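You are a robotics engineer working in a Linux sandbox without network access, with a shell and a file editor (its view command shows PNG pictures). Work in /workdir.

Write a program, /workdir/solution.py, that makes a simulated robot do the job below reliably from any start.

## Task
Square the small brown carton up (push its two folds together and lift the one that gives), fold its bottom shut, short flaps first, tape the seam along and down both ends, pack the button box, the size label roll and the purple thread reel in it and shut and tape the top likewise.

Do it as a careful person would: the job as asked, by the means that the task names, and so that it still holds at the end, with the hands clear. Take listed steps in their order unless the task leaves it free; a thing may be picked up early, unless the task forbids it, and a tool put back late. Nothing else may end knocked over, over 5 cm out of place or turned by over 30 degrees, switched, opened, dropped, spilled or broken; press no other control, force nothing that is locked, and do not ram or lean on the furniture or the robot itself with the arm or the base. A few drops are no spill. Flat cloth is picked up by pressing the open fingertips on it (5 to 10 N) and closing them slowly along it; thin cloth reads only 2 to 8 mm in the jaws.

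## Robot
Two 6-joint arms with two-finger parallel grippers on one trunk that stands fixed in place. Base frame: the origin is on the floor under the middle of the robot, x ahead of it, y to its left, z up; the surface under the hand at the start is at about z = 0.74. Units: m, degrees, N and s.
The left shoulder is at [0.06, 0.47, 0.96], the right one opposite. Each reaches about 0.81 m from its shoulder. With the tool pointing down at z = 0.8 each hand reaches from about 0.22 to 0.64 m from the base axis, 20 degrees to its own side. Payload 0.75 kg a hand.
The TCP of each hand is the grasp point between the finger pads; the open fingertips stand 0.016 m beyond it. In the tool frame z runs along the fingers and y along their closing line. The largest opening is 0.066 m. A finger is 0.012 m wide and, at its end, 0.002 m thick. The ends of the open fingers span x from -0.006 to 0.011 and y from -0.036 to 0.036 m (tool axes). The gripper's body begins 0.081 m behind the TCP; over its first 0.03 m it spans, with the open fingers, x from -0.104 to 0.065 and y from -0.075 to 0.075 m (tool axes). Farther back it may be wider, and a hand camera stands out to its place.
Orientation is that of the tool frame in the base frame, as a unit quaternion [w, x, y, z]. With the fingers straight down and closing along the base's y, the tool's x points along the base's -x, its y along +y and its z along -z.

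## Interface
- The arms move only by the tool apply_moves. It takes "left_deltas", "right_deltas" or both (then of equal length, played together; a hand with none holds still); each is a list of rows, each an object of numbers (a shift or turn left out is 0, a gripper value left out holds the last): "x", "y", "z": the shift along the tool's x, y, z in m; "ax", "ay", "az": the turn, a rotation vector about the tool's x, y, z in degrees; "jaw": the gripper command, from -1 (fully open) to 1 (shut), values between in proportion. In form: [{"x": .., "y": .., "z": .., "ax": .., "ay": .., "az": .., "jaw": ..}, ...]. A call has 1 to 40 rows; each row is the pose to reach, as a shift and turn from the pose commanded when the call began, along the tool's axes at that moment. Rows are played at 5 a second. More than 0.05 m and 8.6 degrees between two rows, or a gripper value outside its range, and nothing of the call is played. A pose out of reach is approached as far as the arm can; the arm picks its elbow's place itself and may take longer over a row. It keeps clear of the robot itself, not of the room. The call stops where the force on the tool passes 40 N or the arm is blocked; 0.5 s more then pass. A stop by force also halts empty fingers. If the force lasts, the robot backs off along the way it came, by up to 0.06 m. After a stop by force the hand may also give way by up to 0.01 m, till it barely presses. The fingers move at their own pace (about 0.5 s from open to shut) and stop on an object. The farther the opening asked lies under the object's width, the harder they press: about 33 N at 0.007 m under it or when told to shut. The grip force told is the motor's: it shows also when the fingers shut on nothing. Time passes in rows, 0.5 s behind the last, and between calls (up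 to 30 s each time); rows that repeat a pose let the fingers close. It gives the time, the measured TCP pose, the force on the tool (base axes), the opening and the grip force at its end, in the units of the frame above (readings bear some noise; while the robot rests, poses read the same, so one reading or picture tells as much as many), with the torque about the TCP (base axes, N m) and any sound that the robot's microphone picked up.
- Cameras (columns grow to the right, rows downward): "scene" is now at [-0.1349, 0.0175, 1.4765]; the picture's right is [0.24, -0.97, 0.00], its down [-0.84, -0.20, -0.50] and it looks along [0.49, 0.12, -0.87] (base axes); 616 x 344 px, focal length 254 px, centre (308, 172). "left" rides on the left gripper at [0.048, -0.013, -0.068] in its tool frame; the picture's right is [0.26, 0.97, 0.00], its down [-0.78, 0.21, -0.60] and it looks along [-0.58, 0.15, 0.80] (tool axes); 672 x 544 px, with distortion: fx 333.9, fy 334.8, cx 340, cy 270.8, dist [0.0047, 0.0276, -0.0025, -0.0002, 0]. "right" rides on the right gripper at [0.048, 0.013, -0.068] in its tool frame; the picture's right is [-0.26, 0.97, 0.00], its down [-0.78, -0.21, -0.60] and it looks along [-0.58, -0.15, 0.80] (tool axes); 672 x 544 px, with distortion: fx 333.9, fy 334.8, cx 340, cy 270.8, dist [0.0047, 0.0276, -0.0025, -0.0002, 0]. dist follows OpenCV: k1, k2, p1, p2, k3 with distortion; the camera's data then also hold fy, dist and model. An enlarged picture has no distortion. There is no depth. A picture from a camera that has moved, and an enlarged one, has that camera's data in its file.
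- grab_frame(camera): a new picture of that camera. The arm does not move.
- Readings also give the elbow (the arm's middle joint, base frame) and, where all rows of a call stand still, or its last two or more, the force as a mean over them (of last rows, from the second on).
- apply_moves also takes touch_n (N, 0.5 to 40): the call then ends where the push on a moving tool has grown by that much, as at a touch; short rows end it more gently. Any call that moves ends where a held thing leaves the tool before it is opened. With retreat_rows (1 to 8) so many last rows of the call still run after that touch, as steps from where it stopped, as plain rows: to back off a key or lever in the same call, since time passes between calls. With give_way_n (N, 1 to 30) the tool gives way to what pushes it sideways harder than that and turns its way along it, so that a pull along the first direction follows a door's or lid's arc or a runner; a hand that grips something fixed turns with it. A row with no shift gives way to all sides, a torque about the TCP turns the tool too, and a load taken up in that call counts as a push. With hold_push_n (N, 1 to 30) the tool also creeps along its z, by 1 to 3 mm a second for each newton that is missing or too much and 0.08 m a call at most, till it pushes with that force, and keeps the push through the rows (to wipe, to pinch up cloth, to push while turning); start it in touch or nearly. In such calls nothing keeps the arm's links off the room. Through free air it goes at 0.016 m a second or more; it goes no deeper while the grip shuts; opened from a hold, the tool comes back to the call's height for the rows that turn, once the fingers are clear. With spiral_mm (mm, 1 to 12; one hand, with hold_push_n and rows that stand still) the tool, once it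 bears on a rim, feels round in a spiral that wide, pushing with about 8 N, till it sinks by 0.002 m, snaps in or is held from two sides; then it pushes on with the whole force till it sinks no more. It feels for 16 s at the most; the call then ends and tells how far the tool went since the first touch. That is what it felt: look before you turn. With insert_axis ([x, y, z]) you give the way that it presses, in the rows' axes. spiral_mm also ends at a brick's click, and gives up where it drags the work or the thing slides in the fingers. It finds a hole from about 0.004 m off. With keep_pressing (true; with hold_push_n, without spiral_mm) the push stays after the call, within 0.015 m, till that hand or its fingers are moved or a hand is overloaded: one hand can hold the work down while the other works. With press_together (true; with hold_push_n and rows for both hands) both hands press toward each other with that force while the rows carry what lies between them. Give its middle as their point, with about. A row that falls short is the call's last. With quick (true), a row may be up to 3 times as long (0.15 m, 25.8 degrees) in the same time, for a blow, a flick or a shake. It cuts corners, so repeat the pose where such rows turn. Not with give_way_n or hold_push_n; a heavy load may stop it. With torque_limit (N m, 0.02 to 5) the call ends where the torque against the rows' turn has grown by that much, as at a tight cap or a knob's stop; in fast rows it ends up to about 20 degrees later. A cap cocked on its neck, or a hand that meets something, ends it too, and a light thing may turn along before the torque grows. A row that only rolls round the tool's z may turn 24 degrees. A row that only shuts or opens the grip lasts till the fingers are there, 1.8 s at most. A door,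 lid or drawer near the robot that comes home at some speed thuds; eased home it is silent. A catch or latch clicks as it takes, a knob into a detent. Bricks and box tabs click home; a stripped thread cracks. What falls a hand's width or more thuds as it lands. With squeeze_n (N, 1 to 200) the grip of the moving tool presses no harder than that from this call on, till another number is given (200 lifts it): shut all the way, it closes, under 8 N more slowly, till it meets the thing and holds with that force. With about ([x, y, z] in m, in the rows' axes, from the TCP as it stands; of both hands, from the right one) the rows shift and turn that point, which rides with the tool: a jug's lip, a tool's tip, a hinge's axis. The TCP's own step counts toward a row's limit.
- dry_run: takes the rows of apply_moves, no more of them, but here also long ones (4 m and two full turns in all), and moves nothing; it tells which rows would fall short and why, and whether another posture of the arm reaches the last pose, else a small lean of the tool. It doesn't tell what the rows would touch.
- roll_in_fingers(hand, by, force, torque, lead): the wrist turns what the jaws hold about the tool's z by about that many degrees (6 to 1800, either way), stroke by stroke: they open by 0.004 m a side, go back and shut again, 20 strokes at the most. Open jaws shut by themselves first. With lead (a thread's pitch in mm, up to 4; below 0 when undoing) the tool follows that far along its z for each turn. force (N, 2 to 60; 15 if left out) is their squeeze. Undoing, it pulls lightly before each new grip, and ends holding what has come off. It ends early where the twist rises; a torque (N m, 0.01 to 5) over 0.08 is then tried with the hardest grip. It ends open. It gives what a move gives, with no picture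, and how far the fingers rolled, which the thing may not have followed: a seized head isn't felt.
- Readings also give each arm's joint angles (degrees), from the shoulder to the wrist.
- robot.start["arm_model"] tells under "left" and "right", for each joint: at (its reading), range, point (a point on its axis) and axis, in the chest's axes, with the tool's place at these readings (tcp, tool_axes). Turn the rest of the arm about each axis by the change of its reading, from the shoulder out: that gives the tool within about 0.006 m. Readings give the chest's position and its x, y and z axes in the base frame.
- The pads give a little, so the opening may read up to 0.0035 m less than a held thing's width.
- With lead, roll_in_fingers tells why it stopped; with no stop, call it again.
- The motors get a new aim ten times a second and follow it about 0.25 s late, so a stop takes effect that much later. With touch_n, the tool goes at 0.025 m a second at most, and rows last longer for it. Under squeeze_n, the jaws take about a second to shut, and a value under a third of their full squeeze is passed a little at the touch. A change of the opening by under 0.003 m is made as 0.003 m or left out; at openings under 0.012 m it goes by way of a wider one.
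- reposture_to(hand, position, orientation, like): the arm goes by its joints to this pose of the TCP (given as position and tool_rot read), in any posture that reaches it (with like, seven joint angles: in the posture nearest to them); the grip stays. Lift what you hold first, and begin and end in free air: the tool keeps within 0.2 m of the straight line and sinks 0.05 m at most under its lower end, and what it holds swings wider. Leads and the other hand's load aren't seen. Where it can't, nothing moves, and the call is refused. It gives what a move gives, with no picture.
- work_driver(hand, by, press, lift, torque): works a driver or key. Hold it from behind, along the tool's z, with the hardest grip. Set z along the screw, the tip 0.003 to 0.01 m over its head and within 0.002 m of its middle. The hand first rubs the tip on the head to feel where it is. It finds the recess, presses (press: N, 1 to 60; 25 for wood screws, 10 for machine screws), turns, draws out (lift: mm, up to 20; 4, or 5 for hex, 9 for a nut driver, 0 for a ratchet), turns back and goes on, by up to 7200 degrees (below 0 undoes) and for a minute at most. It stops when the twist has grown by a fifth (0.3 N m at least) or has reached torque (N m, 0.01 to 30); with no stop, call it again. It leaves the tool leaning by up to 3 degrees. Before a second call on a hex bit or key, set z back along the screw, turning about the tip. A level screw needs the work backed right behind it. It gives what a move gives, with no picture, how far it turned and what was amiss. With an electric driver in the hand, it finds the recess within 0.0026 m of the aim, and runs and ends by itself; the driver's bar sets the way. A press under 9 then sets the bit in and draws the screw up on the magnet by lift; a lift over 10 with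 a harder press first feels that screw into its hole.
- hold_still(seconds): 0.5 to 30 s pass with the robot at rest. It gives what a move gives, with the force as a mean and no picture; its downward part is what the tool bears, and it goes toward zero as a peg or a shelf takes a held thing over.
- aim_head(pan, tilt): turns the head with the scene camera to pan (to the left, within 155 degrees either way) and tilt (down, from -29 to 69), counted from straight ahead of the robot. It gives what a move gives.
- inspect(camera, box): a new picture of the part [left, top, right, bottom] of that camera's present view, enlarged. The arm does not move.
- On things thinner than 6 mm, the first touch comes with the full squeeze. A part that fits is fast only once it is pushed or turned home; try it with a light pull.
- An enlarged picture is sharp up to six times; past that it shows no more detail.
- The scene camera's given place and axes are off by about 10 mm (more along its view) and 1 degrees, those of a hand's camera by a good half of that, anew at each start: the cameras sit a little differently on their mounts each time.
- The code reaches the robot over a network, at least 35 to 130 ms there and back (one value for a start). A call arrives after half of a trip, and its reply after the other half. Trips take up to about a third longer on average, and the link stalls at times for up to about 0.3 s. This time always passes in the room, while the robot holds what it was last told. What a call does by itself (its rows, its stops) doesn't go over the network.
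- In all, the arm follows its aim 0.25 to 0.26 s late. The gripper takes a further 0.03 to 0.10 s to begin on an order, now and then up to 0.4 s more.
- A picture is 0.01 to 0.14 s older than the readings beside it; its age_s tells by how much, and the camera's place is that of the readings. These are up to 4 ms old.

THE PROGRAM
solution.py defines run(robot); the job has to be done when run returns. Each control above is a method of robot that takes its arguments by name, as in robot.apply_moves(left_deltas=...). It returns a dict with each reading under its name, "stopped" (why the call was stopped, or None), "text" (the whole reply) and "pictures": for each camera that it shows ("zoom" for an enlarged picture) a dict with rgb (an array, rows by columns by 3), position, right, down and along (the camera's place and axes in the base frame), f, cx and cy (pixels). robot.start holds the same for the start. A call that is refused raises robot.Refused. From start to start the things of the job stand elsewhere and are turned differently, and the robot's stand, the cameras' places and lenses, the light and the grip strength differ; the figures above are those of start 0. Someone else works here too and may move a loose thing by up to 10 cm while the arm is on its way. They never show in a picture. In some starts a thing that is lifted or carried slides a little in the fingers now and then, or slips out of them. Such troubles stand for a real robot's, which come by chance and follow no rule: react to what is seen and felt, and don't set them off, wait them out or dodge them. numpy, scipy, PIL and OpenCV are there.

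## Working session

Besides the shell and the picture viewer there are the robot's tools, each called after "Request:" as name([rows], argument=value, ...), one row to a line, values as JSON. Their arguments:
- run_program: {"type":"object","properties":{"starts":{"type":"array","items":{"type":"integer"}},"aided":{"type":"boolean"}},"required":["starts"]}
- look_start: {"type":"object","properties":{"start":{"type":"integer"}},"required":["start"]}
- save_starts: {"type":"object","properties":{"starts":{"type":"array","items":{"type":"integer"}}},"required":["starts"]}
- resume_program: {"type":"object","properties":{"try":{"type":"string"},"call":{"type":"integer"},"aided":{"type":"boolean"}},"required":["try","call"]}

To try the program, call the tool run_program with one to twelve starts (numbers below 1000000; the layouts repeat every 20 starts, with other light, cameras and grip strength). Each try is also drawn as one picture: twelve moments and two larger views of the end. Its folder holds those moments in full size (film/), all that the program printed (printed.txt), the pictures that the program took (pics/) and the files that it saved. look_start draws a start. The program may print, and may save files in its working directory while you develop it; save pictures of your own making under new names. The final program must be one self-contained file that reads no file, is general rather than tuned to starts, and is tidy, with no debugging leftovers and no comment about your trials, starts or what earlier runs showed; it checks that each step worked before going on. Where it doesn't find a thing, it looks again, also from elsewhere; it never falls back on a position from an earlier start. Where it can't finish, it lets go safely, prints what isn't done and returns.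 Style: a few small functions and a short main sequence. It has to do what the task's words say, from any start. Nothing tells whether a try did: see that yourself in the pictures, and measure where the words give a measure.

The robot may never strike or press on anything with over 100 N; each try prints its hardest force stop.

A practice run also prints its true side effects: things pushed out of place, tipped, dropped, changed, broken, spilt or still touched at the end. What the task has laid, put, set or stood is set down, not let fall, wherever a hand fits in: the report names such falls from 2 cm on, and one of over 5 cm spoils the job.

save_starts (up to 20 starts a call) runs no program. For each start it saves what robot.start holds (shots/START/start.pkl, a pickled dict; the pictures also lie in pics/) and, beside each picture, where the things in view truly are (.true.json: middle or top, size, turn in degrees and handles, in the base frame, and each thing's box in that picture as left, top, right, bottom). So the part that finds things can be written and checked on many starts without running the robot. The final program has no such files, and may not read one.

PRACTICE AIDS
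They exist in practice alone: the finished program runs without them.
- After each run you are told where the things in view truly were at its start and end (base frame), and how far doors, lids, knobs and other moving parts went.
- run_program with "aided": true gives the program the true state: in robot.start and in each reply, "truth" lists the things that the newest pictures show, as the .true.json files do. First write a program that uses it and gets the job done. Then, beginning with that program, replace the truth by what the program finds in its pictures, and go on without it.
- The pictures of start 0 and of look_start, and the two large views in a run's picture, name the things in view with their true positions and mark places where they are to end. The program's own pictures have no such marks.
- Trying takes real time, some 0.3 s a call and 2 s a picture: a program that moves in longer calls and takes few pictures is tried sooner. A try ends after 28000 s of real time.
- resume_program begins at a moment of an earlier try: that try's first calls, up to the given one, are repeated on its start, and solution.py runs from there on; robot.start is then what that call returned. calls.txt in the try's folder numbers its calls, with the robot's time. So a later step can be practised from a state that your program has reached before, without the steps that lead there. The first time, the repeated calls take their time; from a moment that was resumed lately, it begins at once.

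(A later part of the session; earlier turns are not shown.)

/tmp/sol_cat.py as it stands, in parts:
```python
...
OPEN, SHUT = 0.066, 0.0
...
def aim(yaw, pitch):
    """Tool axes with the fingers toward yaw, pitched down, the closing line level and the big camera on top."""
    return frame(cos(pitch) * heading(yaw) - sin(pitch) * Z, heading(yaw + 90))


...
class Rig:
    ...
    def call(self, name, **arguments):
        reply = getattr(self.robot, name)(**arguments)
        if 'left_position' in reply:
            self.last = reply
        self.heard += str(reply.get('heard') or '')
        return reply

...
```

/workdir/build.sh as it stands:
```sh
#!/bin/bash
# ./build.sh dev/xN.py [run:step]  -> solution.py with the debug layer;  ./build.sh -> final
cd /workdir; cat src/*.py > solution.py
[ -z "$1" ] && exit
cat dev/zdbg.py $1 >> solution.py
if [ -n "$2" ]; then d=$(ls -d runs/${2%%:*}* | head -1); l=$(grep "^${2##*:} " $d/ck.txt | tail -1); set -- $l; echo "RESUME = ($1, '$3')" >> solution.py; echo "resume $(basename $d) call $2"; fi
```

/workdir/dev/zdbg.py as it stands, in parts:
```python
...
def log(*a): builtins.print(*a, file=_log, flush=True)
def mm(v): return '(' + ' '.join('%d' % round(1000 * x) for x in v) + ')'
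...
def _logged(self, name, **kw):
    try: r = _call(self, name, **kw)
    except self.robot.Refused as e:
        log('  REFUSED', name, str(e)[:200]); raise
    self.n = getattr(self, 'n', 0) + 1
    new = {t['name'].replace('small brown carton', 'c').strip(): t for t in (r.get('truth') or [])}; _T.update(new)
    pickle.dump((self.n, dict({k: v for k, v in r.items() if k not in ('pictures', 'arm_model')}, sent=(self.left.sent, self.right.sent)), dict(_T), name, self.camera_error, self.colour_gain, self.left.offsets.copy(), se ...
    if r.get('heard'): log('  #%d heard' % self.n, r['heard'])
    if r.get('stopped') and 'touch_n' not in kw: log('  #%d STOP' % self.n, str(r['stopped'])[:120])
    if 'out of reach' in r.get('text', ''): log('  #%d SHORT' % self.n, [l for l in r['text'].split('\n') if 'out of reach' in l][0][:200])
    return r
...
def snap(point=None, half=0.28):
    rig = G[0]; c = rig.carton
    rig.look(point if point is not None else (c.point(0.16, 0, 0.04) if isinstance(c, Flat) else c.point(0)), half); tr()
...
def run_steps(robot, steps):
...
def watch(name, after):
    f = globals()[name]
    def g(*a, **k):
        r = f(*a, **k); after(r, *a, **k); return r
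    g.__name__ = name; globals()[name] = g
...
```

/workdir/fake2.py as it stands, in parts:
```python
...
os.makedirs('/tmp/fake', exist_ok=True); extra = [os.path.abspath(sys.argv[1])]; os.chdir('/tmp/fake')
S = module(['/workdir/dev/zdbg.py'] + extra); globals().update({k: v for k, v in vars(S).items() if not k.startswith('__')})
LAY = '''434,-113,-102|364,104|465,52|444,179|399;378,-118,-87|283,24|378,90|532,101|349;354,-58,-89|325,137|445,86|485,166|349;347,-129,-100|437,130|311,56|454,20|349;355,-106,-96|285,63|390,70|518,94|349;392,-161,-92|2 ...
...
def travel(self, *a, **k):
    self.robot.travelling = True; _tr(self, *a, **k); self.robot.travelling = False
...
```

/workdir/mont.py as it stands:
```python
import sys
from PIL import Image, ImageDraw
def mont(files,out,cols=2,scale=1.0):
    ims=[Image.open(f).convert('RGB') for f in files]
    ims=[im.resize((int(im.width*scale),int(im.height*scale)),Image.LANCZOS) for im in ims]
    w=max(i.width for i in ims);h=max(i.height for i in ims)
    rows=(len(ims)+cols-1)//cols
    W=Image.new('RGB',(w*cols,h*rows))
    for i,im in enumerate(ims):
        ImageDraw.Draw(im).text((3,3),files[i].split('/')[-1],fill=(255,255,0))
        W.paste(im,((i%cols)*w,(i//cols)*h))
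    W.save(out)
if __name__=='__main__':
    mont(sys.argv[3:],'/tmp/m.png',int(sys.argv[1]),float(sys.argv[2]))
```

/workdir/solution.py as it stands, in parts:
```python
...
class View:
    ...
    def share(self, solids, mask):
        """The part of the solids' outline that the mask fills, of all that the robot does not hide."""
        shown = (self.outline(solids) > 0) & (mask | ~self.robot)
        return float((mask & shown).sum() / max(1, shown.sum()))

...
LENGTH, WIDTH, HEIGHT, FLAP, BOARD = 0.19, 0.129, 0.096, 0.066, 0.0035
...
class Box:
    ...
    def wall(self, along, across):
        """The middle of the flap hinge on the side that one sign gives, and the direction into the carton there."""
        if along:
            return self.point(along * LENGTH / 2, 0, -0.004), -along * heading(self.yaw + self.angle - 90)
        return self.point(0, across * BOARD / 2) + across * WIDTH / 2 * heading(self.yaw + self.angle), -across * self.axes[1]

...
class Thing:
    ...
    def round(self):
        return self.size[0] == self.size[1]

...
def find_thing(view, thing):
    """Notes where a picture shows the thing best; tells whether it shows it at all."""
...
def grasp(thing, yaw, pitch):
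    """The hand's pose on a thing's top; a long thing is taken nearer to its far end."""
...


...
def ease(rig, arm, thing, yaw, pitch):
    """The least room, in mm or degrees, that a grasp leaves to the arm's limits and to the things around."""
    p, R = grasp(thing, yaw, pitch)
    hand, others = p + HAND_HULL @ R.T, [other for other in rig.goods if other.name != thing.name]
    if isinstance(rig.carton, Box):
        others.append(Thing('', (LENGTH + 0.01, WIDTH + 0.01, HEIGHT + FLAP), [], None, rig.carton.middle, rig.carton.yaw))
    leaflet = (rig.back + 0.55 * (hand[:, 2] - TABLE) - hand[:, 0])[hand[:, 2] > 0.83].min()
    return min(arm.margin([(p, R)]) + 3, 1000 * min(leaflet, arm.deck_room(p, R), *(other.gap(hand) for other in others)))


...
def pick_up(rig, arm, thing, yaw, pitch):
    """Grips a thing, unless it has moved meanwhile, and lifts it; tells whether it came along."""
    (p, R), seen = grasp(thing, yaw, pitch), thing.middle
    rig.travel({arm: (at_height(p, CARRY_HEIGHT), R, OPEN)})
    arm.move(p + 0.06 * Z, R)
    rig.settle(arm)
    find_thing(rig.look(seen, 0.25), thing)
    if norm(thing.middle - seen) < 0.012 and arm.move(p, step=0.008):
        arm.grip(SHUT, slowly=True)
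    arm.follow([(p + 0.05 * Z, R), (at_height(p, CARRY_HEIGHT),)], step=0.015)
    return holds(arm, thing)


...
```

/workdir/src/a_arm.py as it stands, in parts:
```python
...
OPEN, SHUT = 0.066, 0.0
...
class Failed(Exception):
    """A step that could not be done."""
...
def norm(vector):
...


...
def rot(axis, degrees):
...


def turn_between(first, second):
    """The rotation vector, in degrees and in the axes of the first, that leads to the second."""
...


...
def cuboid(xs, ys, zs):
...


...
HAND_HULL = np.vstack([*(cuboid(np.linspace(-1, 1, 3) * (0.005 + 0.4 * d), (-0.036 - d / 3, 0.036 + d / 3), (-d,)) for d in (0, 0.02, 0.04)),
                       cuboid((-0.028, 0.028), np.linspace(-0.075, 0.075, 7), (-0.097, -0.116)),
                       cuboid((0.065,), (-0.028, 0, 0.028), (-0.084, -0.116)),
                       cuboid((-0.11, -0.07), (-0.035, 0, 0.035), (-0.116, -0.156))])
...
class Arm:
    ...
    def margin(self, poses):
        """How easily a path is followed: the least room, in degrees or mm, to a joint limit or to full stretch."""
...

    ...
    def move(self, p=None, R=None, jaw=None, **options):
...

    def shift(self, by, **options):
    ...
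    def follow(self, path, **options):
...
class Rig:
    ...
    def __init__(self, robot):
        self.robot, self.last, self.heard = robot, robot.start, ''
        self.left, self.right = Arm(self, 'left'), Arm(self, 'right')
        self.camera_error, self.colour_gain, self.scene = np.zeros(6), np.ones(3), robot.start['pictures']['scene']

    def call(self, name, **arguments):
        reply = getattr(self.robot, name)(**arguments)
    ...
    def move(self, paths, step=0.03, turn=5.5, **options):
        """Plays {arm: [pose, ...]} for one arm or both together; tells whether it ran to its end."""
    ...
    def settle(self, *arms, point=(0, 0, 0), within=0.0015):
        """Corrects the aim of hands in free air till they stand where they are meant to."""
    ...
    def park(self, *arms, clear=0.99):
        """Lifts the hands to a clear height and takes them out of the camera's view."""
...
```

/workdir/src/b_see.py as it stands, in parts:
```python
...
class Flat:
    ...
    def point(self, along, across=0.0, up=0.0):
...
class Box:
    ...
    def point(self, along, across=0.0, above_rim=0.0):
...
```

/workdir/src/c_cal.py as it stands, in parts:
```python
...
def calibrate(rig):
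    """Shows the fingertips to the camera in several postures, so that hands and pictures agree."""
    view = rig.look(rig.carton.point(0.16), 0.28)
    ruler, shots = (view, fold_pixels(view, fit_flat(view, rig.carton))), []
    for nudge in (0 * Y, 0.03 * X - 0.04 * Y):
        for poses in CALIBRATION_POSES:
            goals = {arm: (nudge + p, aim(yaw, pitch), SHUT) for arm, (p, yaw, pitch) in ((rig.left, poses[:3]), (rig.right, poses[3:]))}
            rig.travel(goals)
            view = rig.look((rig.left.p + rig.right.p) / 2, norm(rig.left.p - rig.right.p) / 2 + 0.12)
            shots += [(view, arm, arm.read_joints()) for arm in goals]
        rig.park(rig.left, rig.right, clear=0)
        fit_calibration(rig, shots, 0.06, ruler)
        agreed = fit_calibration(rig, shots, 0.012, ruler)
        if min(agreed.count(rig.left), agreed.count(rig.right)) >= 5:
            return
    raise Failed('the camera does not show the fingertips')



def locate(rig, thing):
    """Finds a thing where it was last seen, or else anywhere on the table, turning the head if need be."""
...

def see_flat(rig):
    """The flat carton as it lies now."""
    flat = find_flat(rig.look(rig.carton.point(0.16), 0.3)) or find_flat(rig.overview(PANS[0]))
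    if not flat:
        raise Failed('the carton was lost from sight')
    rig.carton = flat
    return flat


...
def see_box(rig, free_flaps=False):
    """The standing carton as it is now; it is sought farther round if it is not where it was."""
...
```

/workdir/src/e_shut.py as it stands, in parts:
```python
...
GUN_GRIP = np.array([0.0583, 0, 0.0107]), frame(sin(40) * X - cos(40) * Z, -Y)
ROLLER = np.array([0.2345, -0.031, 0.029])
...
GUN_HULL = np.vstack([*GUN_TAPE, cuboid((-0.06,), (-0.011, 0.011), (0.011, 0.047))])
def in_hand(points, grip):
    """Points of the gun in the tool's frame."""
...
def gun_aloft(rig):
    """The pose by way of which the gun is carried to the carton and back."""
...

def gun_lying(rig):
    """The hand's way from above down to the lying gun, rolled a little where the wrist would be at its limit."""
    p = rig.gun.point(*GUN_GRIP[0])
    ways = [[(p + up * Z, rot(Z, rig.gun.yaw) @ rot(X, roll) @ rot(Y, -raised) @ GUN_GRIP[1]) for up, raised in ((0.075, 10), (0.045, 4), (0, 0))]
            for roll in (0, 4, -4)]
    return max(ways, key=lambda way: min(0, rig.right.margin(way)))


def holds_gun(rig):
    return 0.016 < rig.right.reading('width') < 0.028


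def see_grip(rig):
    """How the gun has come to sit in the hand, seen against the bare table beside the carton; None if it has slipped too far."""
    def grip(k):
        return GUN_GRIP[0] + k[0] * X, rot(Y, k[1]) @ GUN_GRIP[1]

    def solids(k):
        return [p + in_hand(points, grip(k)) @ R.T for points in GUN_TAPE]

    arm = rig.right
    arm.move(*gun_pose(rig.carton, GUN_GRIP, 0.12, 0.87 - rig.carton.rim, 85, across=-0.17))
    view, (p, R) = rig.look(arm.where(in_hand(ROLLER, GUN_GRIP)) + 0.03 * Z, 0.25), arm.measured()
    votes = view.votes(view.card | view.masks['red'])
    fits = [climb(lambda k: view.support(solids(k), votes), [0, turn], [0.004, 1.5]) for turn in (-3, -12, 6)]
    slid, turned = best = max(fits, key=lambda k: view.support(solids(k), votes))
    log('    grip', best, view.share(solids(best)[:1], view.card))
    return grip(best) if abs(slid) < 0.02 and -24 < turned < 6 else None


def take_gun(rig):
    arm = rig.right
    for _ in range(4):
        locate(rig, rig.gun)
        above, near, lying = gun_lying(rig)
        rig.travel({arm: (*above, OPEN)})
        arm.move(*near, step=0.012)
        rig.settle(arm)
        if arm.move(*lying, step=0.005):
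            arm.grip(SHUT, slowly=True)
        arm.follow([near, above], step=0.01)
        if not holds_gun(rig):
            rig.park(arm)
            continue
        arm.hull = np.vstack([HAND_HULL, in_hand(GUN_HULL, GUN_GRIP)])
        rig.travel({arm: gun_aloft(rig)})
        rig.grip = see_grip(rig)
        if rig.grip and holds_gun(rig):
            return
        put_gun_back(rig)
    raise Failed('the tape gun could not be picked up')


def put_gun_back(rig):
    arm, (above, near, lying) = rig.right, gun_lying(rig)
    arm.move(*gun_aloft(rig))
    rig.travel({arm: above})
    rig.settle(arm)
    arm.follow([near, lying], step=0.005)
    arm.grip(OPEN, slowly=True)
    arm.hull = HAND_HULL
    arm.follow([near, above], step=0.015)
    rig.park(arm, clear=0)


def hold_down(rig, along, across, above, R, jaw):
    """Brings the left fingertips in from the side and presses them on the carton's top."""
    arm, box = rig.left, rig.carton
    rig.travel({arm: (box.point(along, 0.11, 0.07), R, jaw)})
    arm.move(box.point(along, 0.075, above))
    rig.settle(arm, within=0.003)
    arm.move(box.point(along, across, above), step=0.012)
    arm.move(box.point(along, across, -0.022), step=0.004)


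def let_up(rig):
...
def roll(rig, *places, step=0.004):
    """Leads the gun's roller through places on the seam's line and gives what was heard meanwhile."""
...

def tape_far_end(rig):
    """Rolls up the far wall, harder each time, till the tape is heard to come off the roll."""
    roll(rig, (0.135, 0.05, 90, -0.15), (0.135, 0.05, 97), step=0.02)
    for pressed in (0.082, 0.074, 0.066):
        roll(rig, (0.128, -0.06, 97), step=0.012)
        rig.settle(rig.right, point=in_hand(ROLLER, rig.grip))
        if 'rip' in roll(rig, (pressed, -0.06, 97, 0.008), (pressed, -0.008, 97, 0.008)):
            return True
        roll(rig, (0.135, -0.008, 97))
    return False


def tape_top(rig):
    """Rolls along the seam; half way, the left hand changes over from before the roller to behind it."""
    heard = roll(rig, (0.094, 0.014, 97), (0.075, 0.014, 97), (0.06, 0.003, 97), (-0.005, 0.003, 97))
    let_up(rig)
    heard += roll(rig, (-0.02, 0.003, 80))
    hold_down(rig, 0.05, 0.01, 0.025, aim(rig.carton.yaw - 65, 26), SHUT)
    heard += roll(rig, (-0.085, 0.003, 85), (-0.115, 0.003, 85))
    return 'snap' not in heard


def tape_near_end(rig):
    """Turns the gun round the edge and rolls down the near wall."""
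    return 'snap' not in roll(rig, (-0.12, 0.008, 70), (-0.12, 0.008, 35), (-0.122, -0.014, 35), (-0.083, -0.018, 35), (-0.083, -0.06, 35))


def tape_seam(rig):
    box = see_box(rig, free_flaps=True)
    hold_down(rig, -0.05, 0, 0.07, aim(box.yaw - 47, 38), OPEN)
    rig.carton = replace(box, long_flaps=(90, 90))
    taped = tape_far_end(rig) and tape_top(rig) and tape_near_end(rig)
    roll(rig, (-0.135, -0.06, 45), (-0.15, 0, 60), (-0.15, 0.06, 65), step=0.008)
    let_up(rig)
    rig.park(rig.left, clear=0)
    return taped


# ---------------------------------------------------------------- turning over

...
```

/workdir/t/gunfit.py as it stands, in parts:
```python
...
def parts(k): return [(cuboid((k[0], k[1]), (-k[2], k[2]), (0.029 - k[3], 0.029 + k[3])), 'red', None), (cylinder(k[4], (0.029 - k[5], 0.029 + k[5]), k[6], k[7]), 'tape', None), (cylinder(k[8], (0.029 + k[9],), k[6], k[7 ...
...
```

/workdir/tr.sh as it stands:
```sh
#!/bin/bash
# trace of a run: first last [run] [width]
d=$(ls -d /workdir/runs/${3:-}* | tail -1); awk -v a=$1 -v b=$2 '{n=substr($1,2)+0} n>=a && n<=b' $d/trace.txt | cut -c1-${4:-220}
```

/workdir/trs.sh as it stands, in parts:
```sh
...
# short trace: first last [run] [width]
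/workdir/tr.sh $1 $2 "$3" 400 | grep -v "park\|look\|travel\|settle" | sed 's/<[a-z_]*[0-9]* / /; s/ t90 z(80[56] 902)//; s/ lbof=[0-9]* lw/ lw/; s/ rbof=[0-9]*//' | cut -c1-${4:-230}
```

View /tmp/m.png

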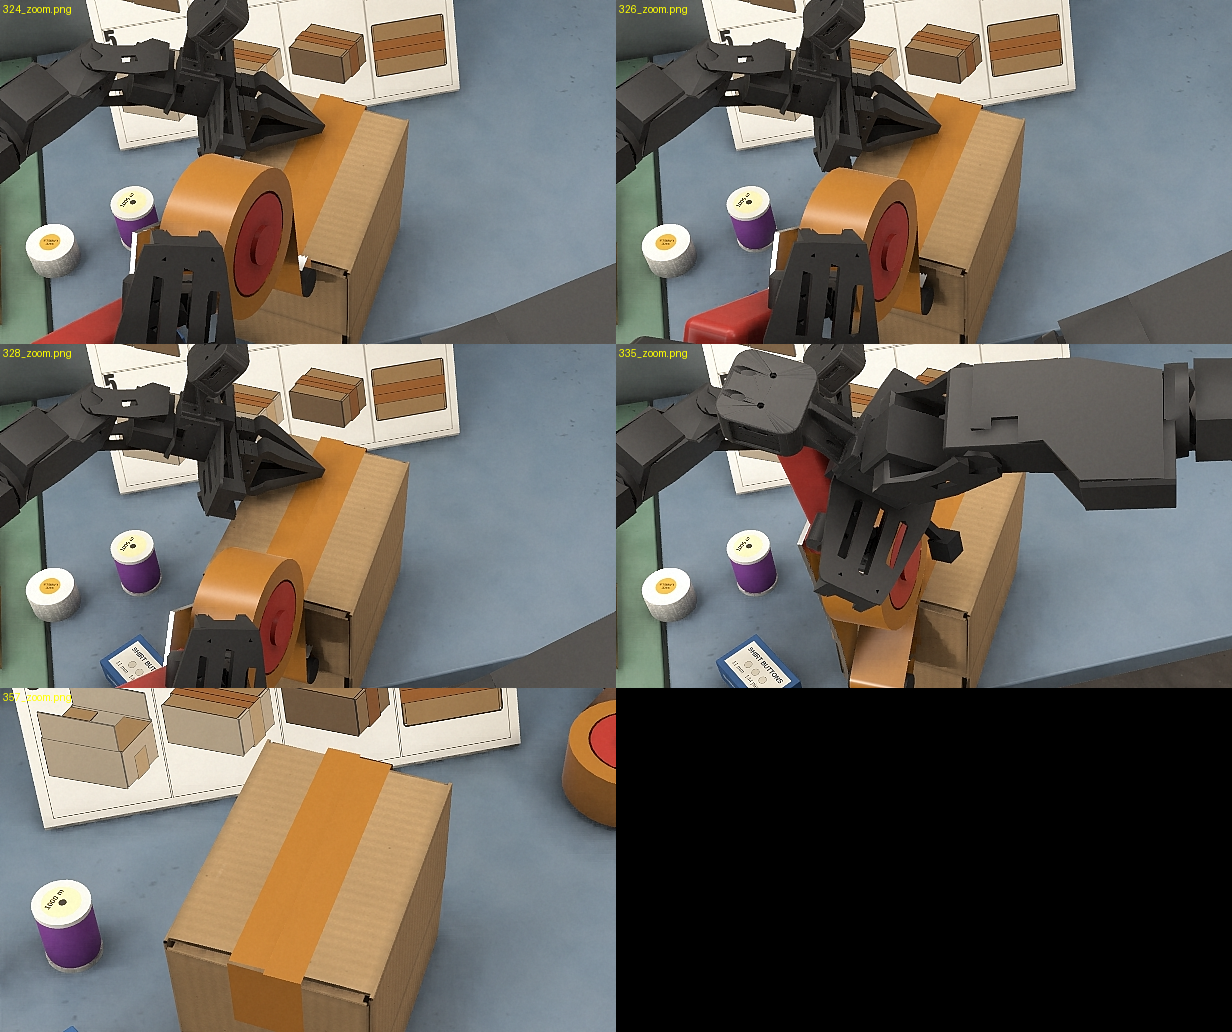

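```bash
cd /workdir && python3 - <<'E'
s=open('src/e_shut.py').read()
s=s.replace("""roll(rig, (-0.12, 0.008, 70), (-0.12, 0.008, 35), (-0.122, -0.014, 35), (-0.083, -0.018, 35), (-0.083, -0.06, 35))""",
"""roll(rig, (-0.122, 0.008, 70), (-0.126, 0.008, 42), (-0.128, -0.022, 42), (-0.086, -0.024, 42), (-0.086, -0.055, 42))""")
s=s.replace("(0.128, -0.06, 97)","(0.13, -0.048, 97)").replace("(pressed, -0.06, 97, 0.008)","(pressed, -0.048, 97, 0.008)")
s=s.replace("roll(rig, (-0.135, -0.06, 45)","roll(rig, (-0.135, -0.055, 45)")
open('src/e_shut.py','w').write(s)
E
cat > dev/x8.py <<'E'
def tape_near_end(rig):
    h = roll(rig, (-0.122, 0.008, 70), (-0.126, 0.008, 42))
    for p in [(-0.128, -0.022, 42), (-0.1, -0.024, 42), (-0.086, -0.024, 42), (-0.086, -0.04, 42), (-0.086, -0.055, 42)]:
        h += roll(rig, p)
    return 'snap' not in h
def look(rig):
    snap(half=0.2)
    b = rig.carton
    rig.travel({rig.right: (b.point(0.16, 0, 0.08), aim(b.yaw + 180, 80), OPEN)})
    rig.call('grab_frame', camera='right')
TEST = [None] * 22 + [set_in_place, fold_long_flaps, take_gun, tape_seam, put_gun_back, look]
def run(robot): run_steps(robot, TEST)
E
./build.sh dev/x8.py 074:24
```

```text
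resume 074_start6 call 527
```

Request:
resume_program(try="074_start6", call=527, aided=true)

```text
start 6: the program ran to its end; ended at 1561 s after 70 calls; force stops 0; side effects: none; picture: runs/076_start6/film.png
truly, at the start (base frame, m): small brown carton middle [0.477, -0.115, 0.742], turned -90.0 degrees; button box middle [0.369, 0.05, 0.756], turned -152.0 degrees; small brown carton inside top [0.435, -0.115, 0.808], turned -90.0 degrees; size label roll middle [0.498, 0.131, 0.755], turned 73.0 degrees; purple thread reel middle [0.507, 0.04, 0.769], turned -40.0 degrees; small brown carton left bottom flap middle [0.4, -0.085, 0.748], turned to 0.0 degrees (shut 90.0, open 0.0); small brown carton front bottom flap middle [0.396, -0.115, 0.742], turned to 0.0 degrees (shut 90.0, open 0.0); small brown carton back bottom flap middle [0.396, -0.245, 0.75], turned to 0.0 degrees (shut 90.0, open 0.0); green thumb knob middle [0.449, 0.21, 0.757], turned -90.0 degrees; small brown carton left wall middle [0.477, -0.085, 0.748], turned to 2.0 degrees (shut 90.0, open 0.0); blue thumb knob middle [0.501, 0.21, 0.757], turned -90.0 degrees; tension spring middle [0.449, 0.26, 0.757], turned -90.0 degrees; small brown carton back wall middle [0.477, -0.245, 0.75], turned to 178.0 degrees (shut 90.0, open 0.0); tension spring middle [0.501, 0.26, 0.757], turned -90.0 degrees; yellow thumb knob middle [0.553, 0.21, 0.757], turned -90.0 degrees; spring peg board middle [0.527, 0.235, 0.747], turned -90.0 degrees
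truly, at the end (base frame, m): small brown carton middle [0.366, -0.179, 0.79], turned 145.0 degrees; small brown carton left top flap middle [0.454, -0.16, 0.834], turned to 90.0 degrees (shut 90.0, open 0.0); small brown carton left wall middle [0.482, -0.178, 0.79], turned to 87.6 degrees (shut 90.0, open 0.0); small brown carton front top flap middle [0.385, -0.151, 0.839], turned to 89.2 degrees (shut 90.0, open 0.0); small brown carton back top flap middle [0.42, -0.093, 0.838], turned to 90.4 degrees (shut 90.0, open 0.0); small brown carton back wall middle [0.439, -0.066, 0.79], turned to 92.4 degrees (shut 90.0, open 0.0); carton leaflet middle [0.736, -0.16, 0.873], turned -90.0 degrees; small brown carton right top flap middle [0.351, -0.085, 0.834], turned to 90.0 degrees (shut 90.0, open 0.0); red tape gun middle [0.54, -0.456, 0.769], turned 10.0 degrees; small brown carton right wall middle [0.323, -0.067, 0.79], turned to 87.6 degrees (shut 90.0, open 0.0); tension spring middle [0.449, 0.26, 0.757], turned -90.0 degrees; eyelet bar middle [0.462, 0.44, 0.75], turned -88.0 degrees; green thumb knob middle [0.449, 0.21, 0.757], turned -90.0 degrees; tension spring middle [0.501, 0.26, 0.757], turned -90.0 degrees; blue thumb knob middle [0.501, 0.21, 0.757], turned -90.0 degrees; spring peg board middle [0.527, 0.235, 0.747], turned -90.0 degrees
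truly, parts that move: small brown carton left bottom flap turns from 90 (shut) to 0 (open) degrees: 0 at the start, 0 to 89.6 on the way, 89.6 at the end; small brown carton front bottom flap turns from 90 (shut) to 0 (open) degrees: 0 at the start, 0 to 89.8 on the way, 89.8 at the end; small brown carton back bottom flap turns from 90 (shut) to 0 (open) degrees: 0 at the start, 0 to 89.4 on the way, 89.4 at the end; small brown carton left wall turns from 90 (shut) to 0 (open) degrees: 2 at the start, 2 to 87.6 on the way, 87.6 at the end; small brown carton back wall turns from 90 (shut) to 0 (open) degrees: 178 at the start, 92.4 to 178 on the way, 92.4 at the end; small brown carton front top flap turns from 90 (shut) to 0 (open) degrees: 42.3 at the start, 42.3 to 89.3 on the way, 89.2 at the end; small brown carton left top flap turns from 90 (shut) to 0 (open) degrees: 88 at the start, 88 to 90.2 on the way, 90 at the end; small brown carton back top flap turns from 90 (shut) to 0 (open) degrees: 53.1 at the start, 53.1 to 90.4 on the way, 90.4 at the end
```

```bash
cd /workdir; grep "grip" runs/076*/log.txt; ./tr.sh 549 580 076 400 | grep "ROLLER" | sed 's/<[a-z_]*[0-9]* / /; s/ t9[01] z.*HEARD/ HEARD/; s/ t9[01] z.*//' | cut -c1-170; python3 mont.py 2 1.0 $(ls runs/076*/pics/*.png | tail -2)
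```

```text
    grip [  0.009 -15.   ] 0.9868073878627969
#549 t1431 roll1193 |R (562 -215 1034) e(-2 -2 -18) F(-14 -5 -9) w22 ROLLER est(131 -8 34) true(126 -13 36) || (366 -178 791) y145
#550 t1434 roll1193 |R (556 -212 939) e(-4 -2 -15) F(2 1 1) w22 ROLLER est(125 -9 -61) true(119 -12 -59)
#551 t1435 settle313 |R (562 -209 946) e(2 1 -7) F(-13 -4 -6) w22 ROLLER est(127 -4 -53) true(122 -6 -51)
#552 t1435 settle313 |R (565 -208 950) e(4 3 -3) F(-13 -5 -6) w22 ROLLER est(129 -1 -49) true(126 -4 -48)
#553 t1436 settle313 |R (566 -207 951) e(6 3 -2) F(-14 -6 -6) w22 ROLLER est(129 0 -48) true(125 -2 -47)
#554 t1442 roll1193 |R (542 -187 987) e(17 -11 -6) F(6 -3 -9) w22 ROLLER est(103 2 -14) true(112 -1 -16) || (366 -178 791) y145 HEARD rip, snap, rip
#555 t1448 roll1193 |R (479 -143 1014) e(10 3 9) F(11 4 3) w22 ROLLER est(22 7 13) true(17 0 14) || (366 -178 791) y145 HEARD rip, rip, rip, rip
#556 t1450 roll1193 |R (461 -131 1014) e(12 2 10) F(10 4 3) w22 ROLLER est(2 6 13) true(-4 -1 14) HEARD rip
#559 t1458 roll1193 |R (406 -92 1024) e(10 3 12) F(7 7 4) w22 ROLLER est(-14 7 15) true(-20 -3 14) HEARD rip
#566 t1473 roll1193 |R (347 -49 1021) e(15 1 9) F(-3 -10 0) w22 ROLLER est(-101 7 12) true(-103 -5 10) || (366 -178 790) y145 HEARD rip, rip
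#567 t1480 roll1193 |R (252 14 993) e(7 3 0) F(1 -11 -5) w22 ROLLER est(-120 2 5) true(-119 -9 1)
#568 t1482 roll1193 |R (232 29 983) e(8 3 1) F(0 -11 -4) w22 ROLLER est(-123 3 9) true(-120 -11 5)
#569 t1484 roll1193 |R (230 29 953) e(8 2 1) F(0 1 0) w22 ROLLER est(-125 2 -21) true(-120 -11 -25)
#570 t1486 roll1193 |R (241 19 948) e(-4 9 -2) F(-3 14 -6) w22 ROLLER est(-110 2 -27) true(-113 -9 -37)
#571 t1488 roll1193 |R (248 14 949) e(-9 11 -1) F(-3 15 -6) w23 ROLLER est(-103 3 -26) true(-113 -8 -41) HEARD rip
#572 t1489 roll1193 |R (249 14 937) e(-8 11 3) F(-5 3 1) w23 ROLLER est(-103 5 -39) true(-112 -6 -54) HEARD snap, rip
#573 t1491 roll1193 |R (249 14 924) e(-8 11 4) F(-6 4 2) w23 ROLLER est(-103 6 -53) true(-113 -5 -68) || (366 -179 790) y145 HEARD rip
#574 t1496 roll1193 |R (261 10 1060) e(6 5 -4) F(-1 2 -10) w23 ROLLER est(-148 2 57) true(-167 -6 48) HEARD snap
#579 t1512 put_gun_b1165 |R (429 -457 1127) e(8 4 2) F(-6 2 -9) w23 ROLLER est(250 -235 123) true(233 -239 119)
#580 t1518 travel325 |R (524 -433 1052) e(-3 0 -13) F(-1 -2 0) w22 ROLLER est(211 -36 159) true(185 -42 163)
```

View /tmp/m.png

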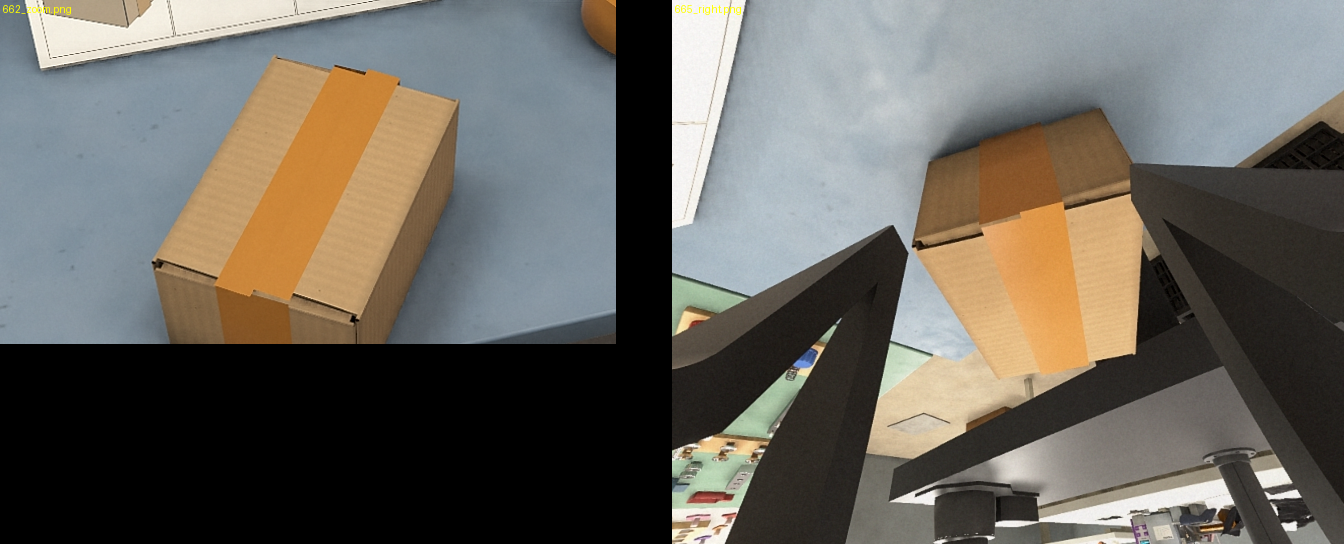

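```bash
cd /workdir && python3 - <<'E'
s=open('src/e_shut.py').read()
a=s.index("def gun_lying(rig):"); b=s.index("def holds_gun")
s=s[:a]+'''def gun_lying(rig, gun, grip=GUN_GRIP):
    """The hand's way from above down to the lying gun, rolled a little where the wrist would be at its limit."""
    p = gun.point(*grip[0])
    ways = [[(p + up * Z, rot(Z, gun.yaw) @ rot(X, roll) @ rot(Y, -raised) @ GUN_GRIP[1]) for up, raised in ((0.075, 10), (0.045, 4), (0, 0))]
            for roll in (0, 4, -4)]
    return max(ways, key=lambda way: min(0, rig.right.margin(way)))


'''+s[b:]
a=s.index("def take_gun(rig):"); b=s.index("def hold_down")
s=s[:a]+'''def take_gun(rig):
    arm = rig.right
    for _ in range(5):
        locate(rig, rig.gun)
        above, near, lying = gun_lying(rig, rig.gun)
        rig.travel({arm: (*above, OPEN)})
        arm.move(*near, step=0.012)
        rig.settle(arm)
        if not has_moved(rig, rig.gun) and arm.move(*lying, step=0.005):
            rig.gun_home = rig.gun_home or replace(rig.gun)
            arm.grip(SHUT, slowly=True)
        arm.follow([near, above], step=0.01)
        if holds_gun(rig):
            arm.hull = np.vstack([HAND_HULL, in_hand(GUN_HULL, GUN_GRIP)])
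            rig.travel({arm: gun_aloft(rig)})
            rig.grip = see_grip(rig)
            if rig.grip and holds_gun(rig):
                return
        put_gun_back(rig)
    raise Failed('the tape gun could not be picked up')


def put_gun_back(rig):
    """Lays the gun where it was first found, if the hand still holds it."""
    arm = rig.right
    if holds_gun(rig):
        above, near, lying = gun_lying(rig, rig.gun_home, rig.grip or GUN_GRIP)
        arm.move(*gun_aloft(rig))
        rig.travel({arm: above})
        rig.settle(arm)
        arm.follow([near, lying], step=0.005)
        arm.grip(OPEN, slowly=True)
        arm.follow([near, above], step=0.015)
    arm.hull, rig.grip = HAND_HULL, None
    rig.park(arm, clear=0.87)


'''+s[b:]
a=s.index("def tape_far_end(rig):"); b=s.index("def tape_top")
s=s[:a]+'''def tape_far_end(rig):
    """Rolls up the far wall, harder each time, till the tape is heard to come off the roll."""
    roll(rig, (0.135, 0.05, 90, -0.15), (0.135, 0.05, 97), step=0.02)
    for pressed in (0.082, 0.074, 0.066):
        roll(rig, (0.13, -0.05, 97), step=0.012)
        rig.settle(rig.right, point=in_hand(ROLLER, rig.grip))
        if roll(rig, (pressed, -0.05, 97, 0.008), (pressed, -0.008, 97, 0.008)).endswith('rip'):
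            return True
        roll(rig, (0.135, -0.008, 97))
    return False


'''+s[b:]
a=s.index("def tape_near_end(rig):"); b=s.index("# ---------------------------------------------------------------- turning over")
s=s[:a]+'''def tape_near_end(rig):
    """Turns the gun round the edge, rolls down the near wall and pulls away till the tape parts."""
    roll(rig, (-0.122, 0.008, 70), (-0.126, 0.008, 42), (-0.128, -0.02, 42), (-0.088, -0.022, 42), (-0.088, -0.048, 42))
    roll(rig, (-0.135, -0.048, 45), (-0.15, 0, 60), (-0.15, 0.06, 65), step=0.008)


def tape_seam(rig):
    """Holds the flaps down and lays one strip; tells whether the tape was heard to run all the way."""
    box = see_box(rig, free_flaps=True)
    hold_down(rig, -0.05, 0, 0.07, aim(box.yaw - 47, 38), OPEN)
    rig.carton = replace(box, long_flaps=(90, 90))
    ran = tape_far_end(rig) and tape_top(rig)
    if ran:
        tape_near_end(rig)
    else:
        rig.right.shift(0.08 * Z, step=0.008)
    let_up(rig)
    rig.park(rig.left, clear=0)
    return ran


def tape_shows(rig):
    """Whether the tape is seen to lie all along the seam and down the near wall."""
    box = see_box(rig)
    view, across = rig.look(box.point(0, 0, -0.03), 0.22), (-0.01, 0.01)
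    patches = [cuboid((along, along + 0.02), across, (0,)) for along in np.arange(-0.08, 0.07, 0.02)]
    patches += [cuboid((-LENGTH / 2 - BOARD,), across, (-depth, -depth - 0.012)) for depth in (0.008, 0.02)]
    return min(view.share([np.array([box.point(*corner) for corner in patch])], view.tape) for patch in patches) > 0.6


def tape(rig):
    for _ in range(3):
        take_gun(rig)
        ran = tape_seam(rig)
        put_gun_back(rig)
        if ran and tape_shows(rig):
            return
    raise Failed('the tape would not hold')


'''+s[b:]
s=s.replace("    log('    grip', best, view.share(solids(best)[:1], view.card))\n","").replace("slid, turned = best = max(","slid, turned = max(")
open('src/e_shut.py','w').write(s)

s=open('src/c_cal.py').read()
s=s.replace('''fingertips')



def locate''','''fingertips')


def locate''')
s=s.replace('''def see_flat(rig):''','''def has_moved(rig, thing):
    """A last look at a thing, past the hand that is about to take it."""
    seen = replace(thing)
    find_thing(rig.look(thing.middle, 0.3), seen)
    return norm(seen.middle - thing.middle) > 0.012


def see_flat(rig):''')
open('src/c_cal.py','w').write(s)
s=open('src/f_goods.py').read()
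s=s.replace("(p, R), seen = grasp(thing, yaw, pitch), thing.middle","p, R = grasp(thing, yaw, pitch)")
s=s.replace("""    find_thing(rig.look(seen, 0.25), thing)
    if norm(thing.middle - seen) < 0.012 and arm.move""","""    if not has_moved(rig, thing) and arm.move""")
open('src/f_goods.py','w').write(s)
s=open('src/a_arm.py').read()
s=s.replace("robot.start['pictures']['scene']\n","robot.start['pictures']['scene']\n        self.carton = self.gun = self.gun_home = self.grip = self.goods = self.spot = self.back = None\n")
open('src/a_arm.py','w').write(s)
s=open('dev/zdbg.py').read()
s+='''watch('see_grip', lambda r, *a: log('    grip', r and (mm(r[0] - GUN_GRIP[0]), turn_between(np.eye(3), r[1] @ GUN_GRIP[1].T).round(1))))
watch('has_moved', lambda r, rig, th: r and log('    MOVED', th.name))
watch('tape_shows', lambda r, *a: log('    tape shows', r))
watch('tape_seam', lambda r, *a: log('    tape ran', r))
'''
s=s.replace("if r.get('heard'): log(","if r.get('heard') and set(r['heard'].split(', ')) != {'rip'}: log(")
open('dev/zdbg.py','w').write(s)
E
cat > dev/x2.py <<'E'
def look(rig):
    snap(half=0.22)
CLOSE = [set_in_place, fold_short_flaps, set_in_place, fold_long_flaps, tape]
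TEST = [survey, calibrate, find_everything, make_room, open_and_stand, square_up, *CLOSE, turn_over, set_in_place, pack, *CLOSE, look]
def run(robot): run_steps(robot, TEST)
E
./build.sh dev/x2.py && python3 -c "import ast;ast.parse(open('solution.py').read())"; cat fake2.py | head -60
```

```text
"""kinematic stand-in over all layouts: python3 fake2.py [dev/x.py] [layouts]; vision is replaced by what the program expects"""
import sys, os; sys.path.insert(0, '/workdir'); from lib import *
os.makedirs('/tmp/fake', exist_ok=True); extra = [os.path.abspath(sys.argv[1])]; os.chdir('/tmp/fake')
S = module(['/workdir/dev/zdbg.py'] + extra); globals().update({k: v for k, v in vars(S).items() if not k.startswith('__')})
LAY = '''434,-113,-102|364,104|465,52|444,179|399;378,-118,-87|283,24|378,90|532,101|349;354,-58,-89|325,137|445,86|485,166|349;347,-129,-100|437,130|311,56|454,20|349;355,-106,-96|285,63|390,70|518,94|349;392,-161,-92|299,-1|407,67|492,35|349;477,-115,-90|369,50|498,131|507,40|449;427,35,-90|323,178|447,230|593,256|399;353,-155,-84|515,116|369,71|497,21|349;392,-7,-91|338,154|476,189|550,195|399;377,-115,-90|303,113|464,99|543,99|349;477,-15,-90|450,182|542,146|683,195|449;387,-248,-98|328,20|367,-63|520,-57|399;361,-241,-73|572,3|294,-40|391,-43|349;404,-177,-103|343,44|458,54|453,-20|399;343,-106,-102|306,78|432,63|486,164|349;361,-126,-87|302,139|324,35|397,42|349;471,-98,-100|361,68|539,69|444,61|399;418,-84,-91|326,103|444,68|444,143|399;477,-15,-90|383,146|491,146|589,133|449'''.split(';')
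def truth_of(n):
    T = {}
    for f in glob.glob('/workdir/shots/%d/pics/*.true.json' % n): T.update({t['name']: t for t in json.load(open(f))['things']})
    return T
FIRST = [i for i, l in enumerate(source().split('\n')) if '-- squaring up' in l][0]
class Robot:
    class Refused(Exception): pass
    def __init__(s, n):
        s.start = pickle.load(open('/workdir/shots/%d/start.pkl' % n, 'rb')); s.s = dict(s.start); s.issues = {}; s.step = ''; s.t = 0
    def note(s, what, value):
        f = sys._getframe()
        names = []
        while f and (f.f_code.co_filename != '/tmp/sol_cat.py' or f.f_lineno < FIRST or f.f_code.co_name in ('_logged', '_traced', 'go', 'roll', 'push')):
            names.append(f.f_code.co_name); f = f.f_back
        k = (s.step, what + ('@%s%d' % ('P' if 'park' in names else 'T' if 'travel' in names else '', f.f_lineno) if f else '')); s.issues[k] = min(s.issues.get(k, 1e9), value)
    def reply(s): return dict(s.s, text='', stopped=None, clock=s.t, pictures={k: s.start['pictures']['scene'] for k in ('scene', 'zoom')})
    def put(s, a, p, R, jaw=None, like=None):
        h = a.name; tip = p + 0.016 * R[:, 2]; q0 = np.delete(like if like is not None else s.s[h + '_joint angles'], 2); q = a.inverse(tip, R, q0)
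        x, y, z, w = Rotation.from_matrix(R).as_quat()
        s.s[h + '_position'], s.s[h + '_tool_rot'], s.s[h + '_joint angles'] = list(p), [w, x, y, z], list(np.insert(q, 2, 0)); s.cmd[h] = p, R
        if jaw is not None: s.s[h + '_width'] = max(0.033 * (1 - jaw), s.held)
        m = np.minimum(q - [-180, -106, 0, -180, -107, -180], [180, 72, 180, 180, 128, 180] - q); H = h[0].upper()
        if m.min() < 3: s.note(H + ' q%d' % (m.argmin() + 1), m.min())
        if abs(q[4]) < 8: s.note(H + ' q5~0', abs(q[4]))
        if like is None and np.abs(q - q0).max() > 25: s.note(H + ' jump', -np.abs(q - q0).max())
        r = 1000 * a.stretch(a.p, a.R)[2]
        if r < 0: s.note(H + ' reach', r)
        P = tip + a.hull @ R.T; d = 1000 * np.maximum(P[:, 0] - 0.173, P[:, 2] - 0.843).min()
        if d < 3: s.note(H + ' deck', d)
        d = 1000 * ((s.rig.back - P[:, 0]) * 0.866 + (P[:, 2] - 0.74) * 0.5)[(P[:, 2] < 0.98) & (P[:, 1] > s.leaf[0])].min(initial=1)
        if d < 8: s.note(H + ' leaflet', d)
        L = np.vstack([cuboid((-.005, .005), (-.002 - a.jaw / 2, .002 + a.jaw / 2), (0,)), HAND_HULL[18:], cuboid((-.02, .02), (-.014 - a.jaw / 2, .014 + a.jaw / 2), (-0.04,))]); P = tip + L @ R.T
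        if P[4:, 2].min() < 0.745: s.note(H + ' table', 1000 * (P[4:, 2].min() - 0.74))
        g = s.rig.gun; b = s.rig.carton
        if isinstance(b, Box) and s.travelling:
            Q = (np.vstack([P, tip + a.hull[len(HAND_HULL):] @ R.T]) - b.point(0)) @ rot(Z, b.yaw); top = FLAP * max(cos(min(b.long_flaps)), cos(min(b.short_flaps)))
            d = 1000 * np.max([np.abs(Q[:, 0]) - 0.097, np.abs(Q[:, 1]) - 0.068, Q[:, 2] - top], 0).min()
            if d < 12 and b.angle > 60: s.note(H + ' BOX', d)
        for nm, c, rad, top in [(t.name[4:], t.middle, 0.042 if 'box' in t.name else 0.025, t.size[2]) for t in s.rig.goods] + ([('gun', g.point(0.128, 0.028), 0.051, 0.058)] + [('gun', g.point(k), 0.012, 0.047) for k in np.linspace(-0.05, 0.06, 8)]) * ('gun' not in s.step):
            d = 1000 * np.maximum(np.hypot(*(P - c)[:, :2].T) - rad, P[:, 2] - 0.74 - top).min()
            if d < 6 and 'pack' not in s.step and 'room' not in s.step: s.note(H + ' ' + nm, d)
    def apply_moves(s, **kw):
        for a in (s.rig.left, s.rig.right):
            p0, R0 = s.cmd[a.name]; rows = kw.get(a.name + '_deltas', [])
            for r in rows:
                p, R = p0 + R0 @ [r[k] for k in 'xyz'], R0 @ Rotation.from_rotvec(np.radians([r['a' + k] for k in 'xyz'])).as_matrix()
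                if norm(p - s.cmd[a.name][0]) > 0.05 or norm(turn_between(R, s.cmd[a.name][1])) > 8.6: s.note('ROW too long', 0)
                s.put(a, p, R, r['jaw'])
            if rows: dt = 0.5 + 0.2 * len(rows)
        s.t += dt; return s.reply()
    def hold_still(s, seconds): s.t += seconds; return s.reply()
    def reposture_to(s, hand, position, orientation, like): s.put(getattr(s.rig, hand), np.array(position), Rotation.from_quat(np.roll(orientation, -1)).as_matrix(), like=like); return s.reply()
    def __getattr__(s, k): return lambda **kw: s.reply()
_tr = Rig.travel
def travel(self, *a, **k):
```

```bash
cd /workdir && python3 - <<'E'
s=open('src/e_shut.py').read()
s=s.replace("""        if roll(rig, (pressed, -0.05, 97, 0.008), (pressed, -0.008, 97, 0.008)).endswith('rip'):
""","""        heard = roll(rig, (pressed, -0.05, 97, 0.008), (pressed, -0.008, 97, 0.008))
        if heard.rfind('rip') > heard.rfind('snap'):
""")
open('src/e_shut.py','w').write(s)
E
./build.sh dev/x2.py
```

```text
(no output)
```

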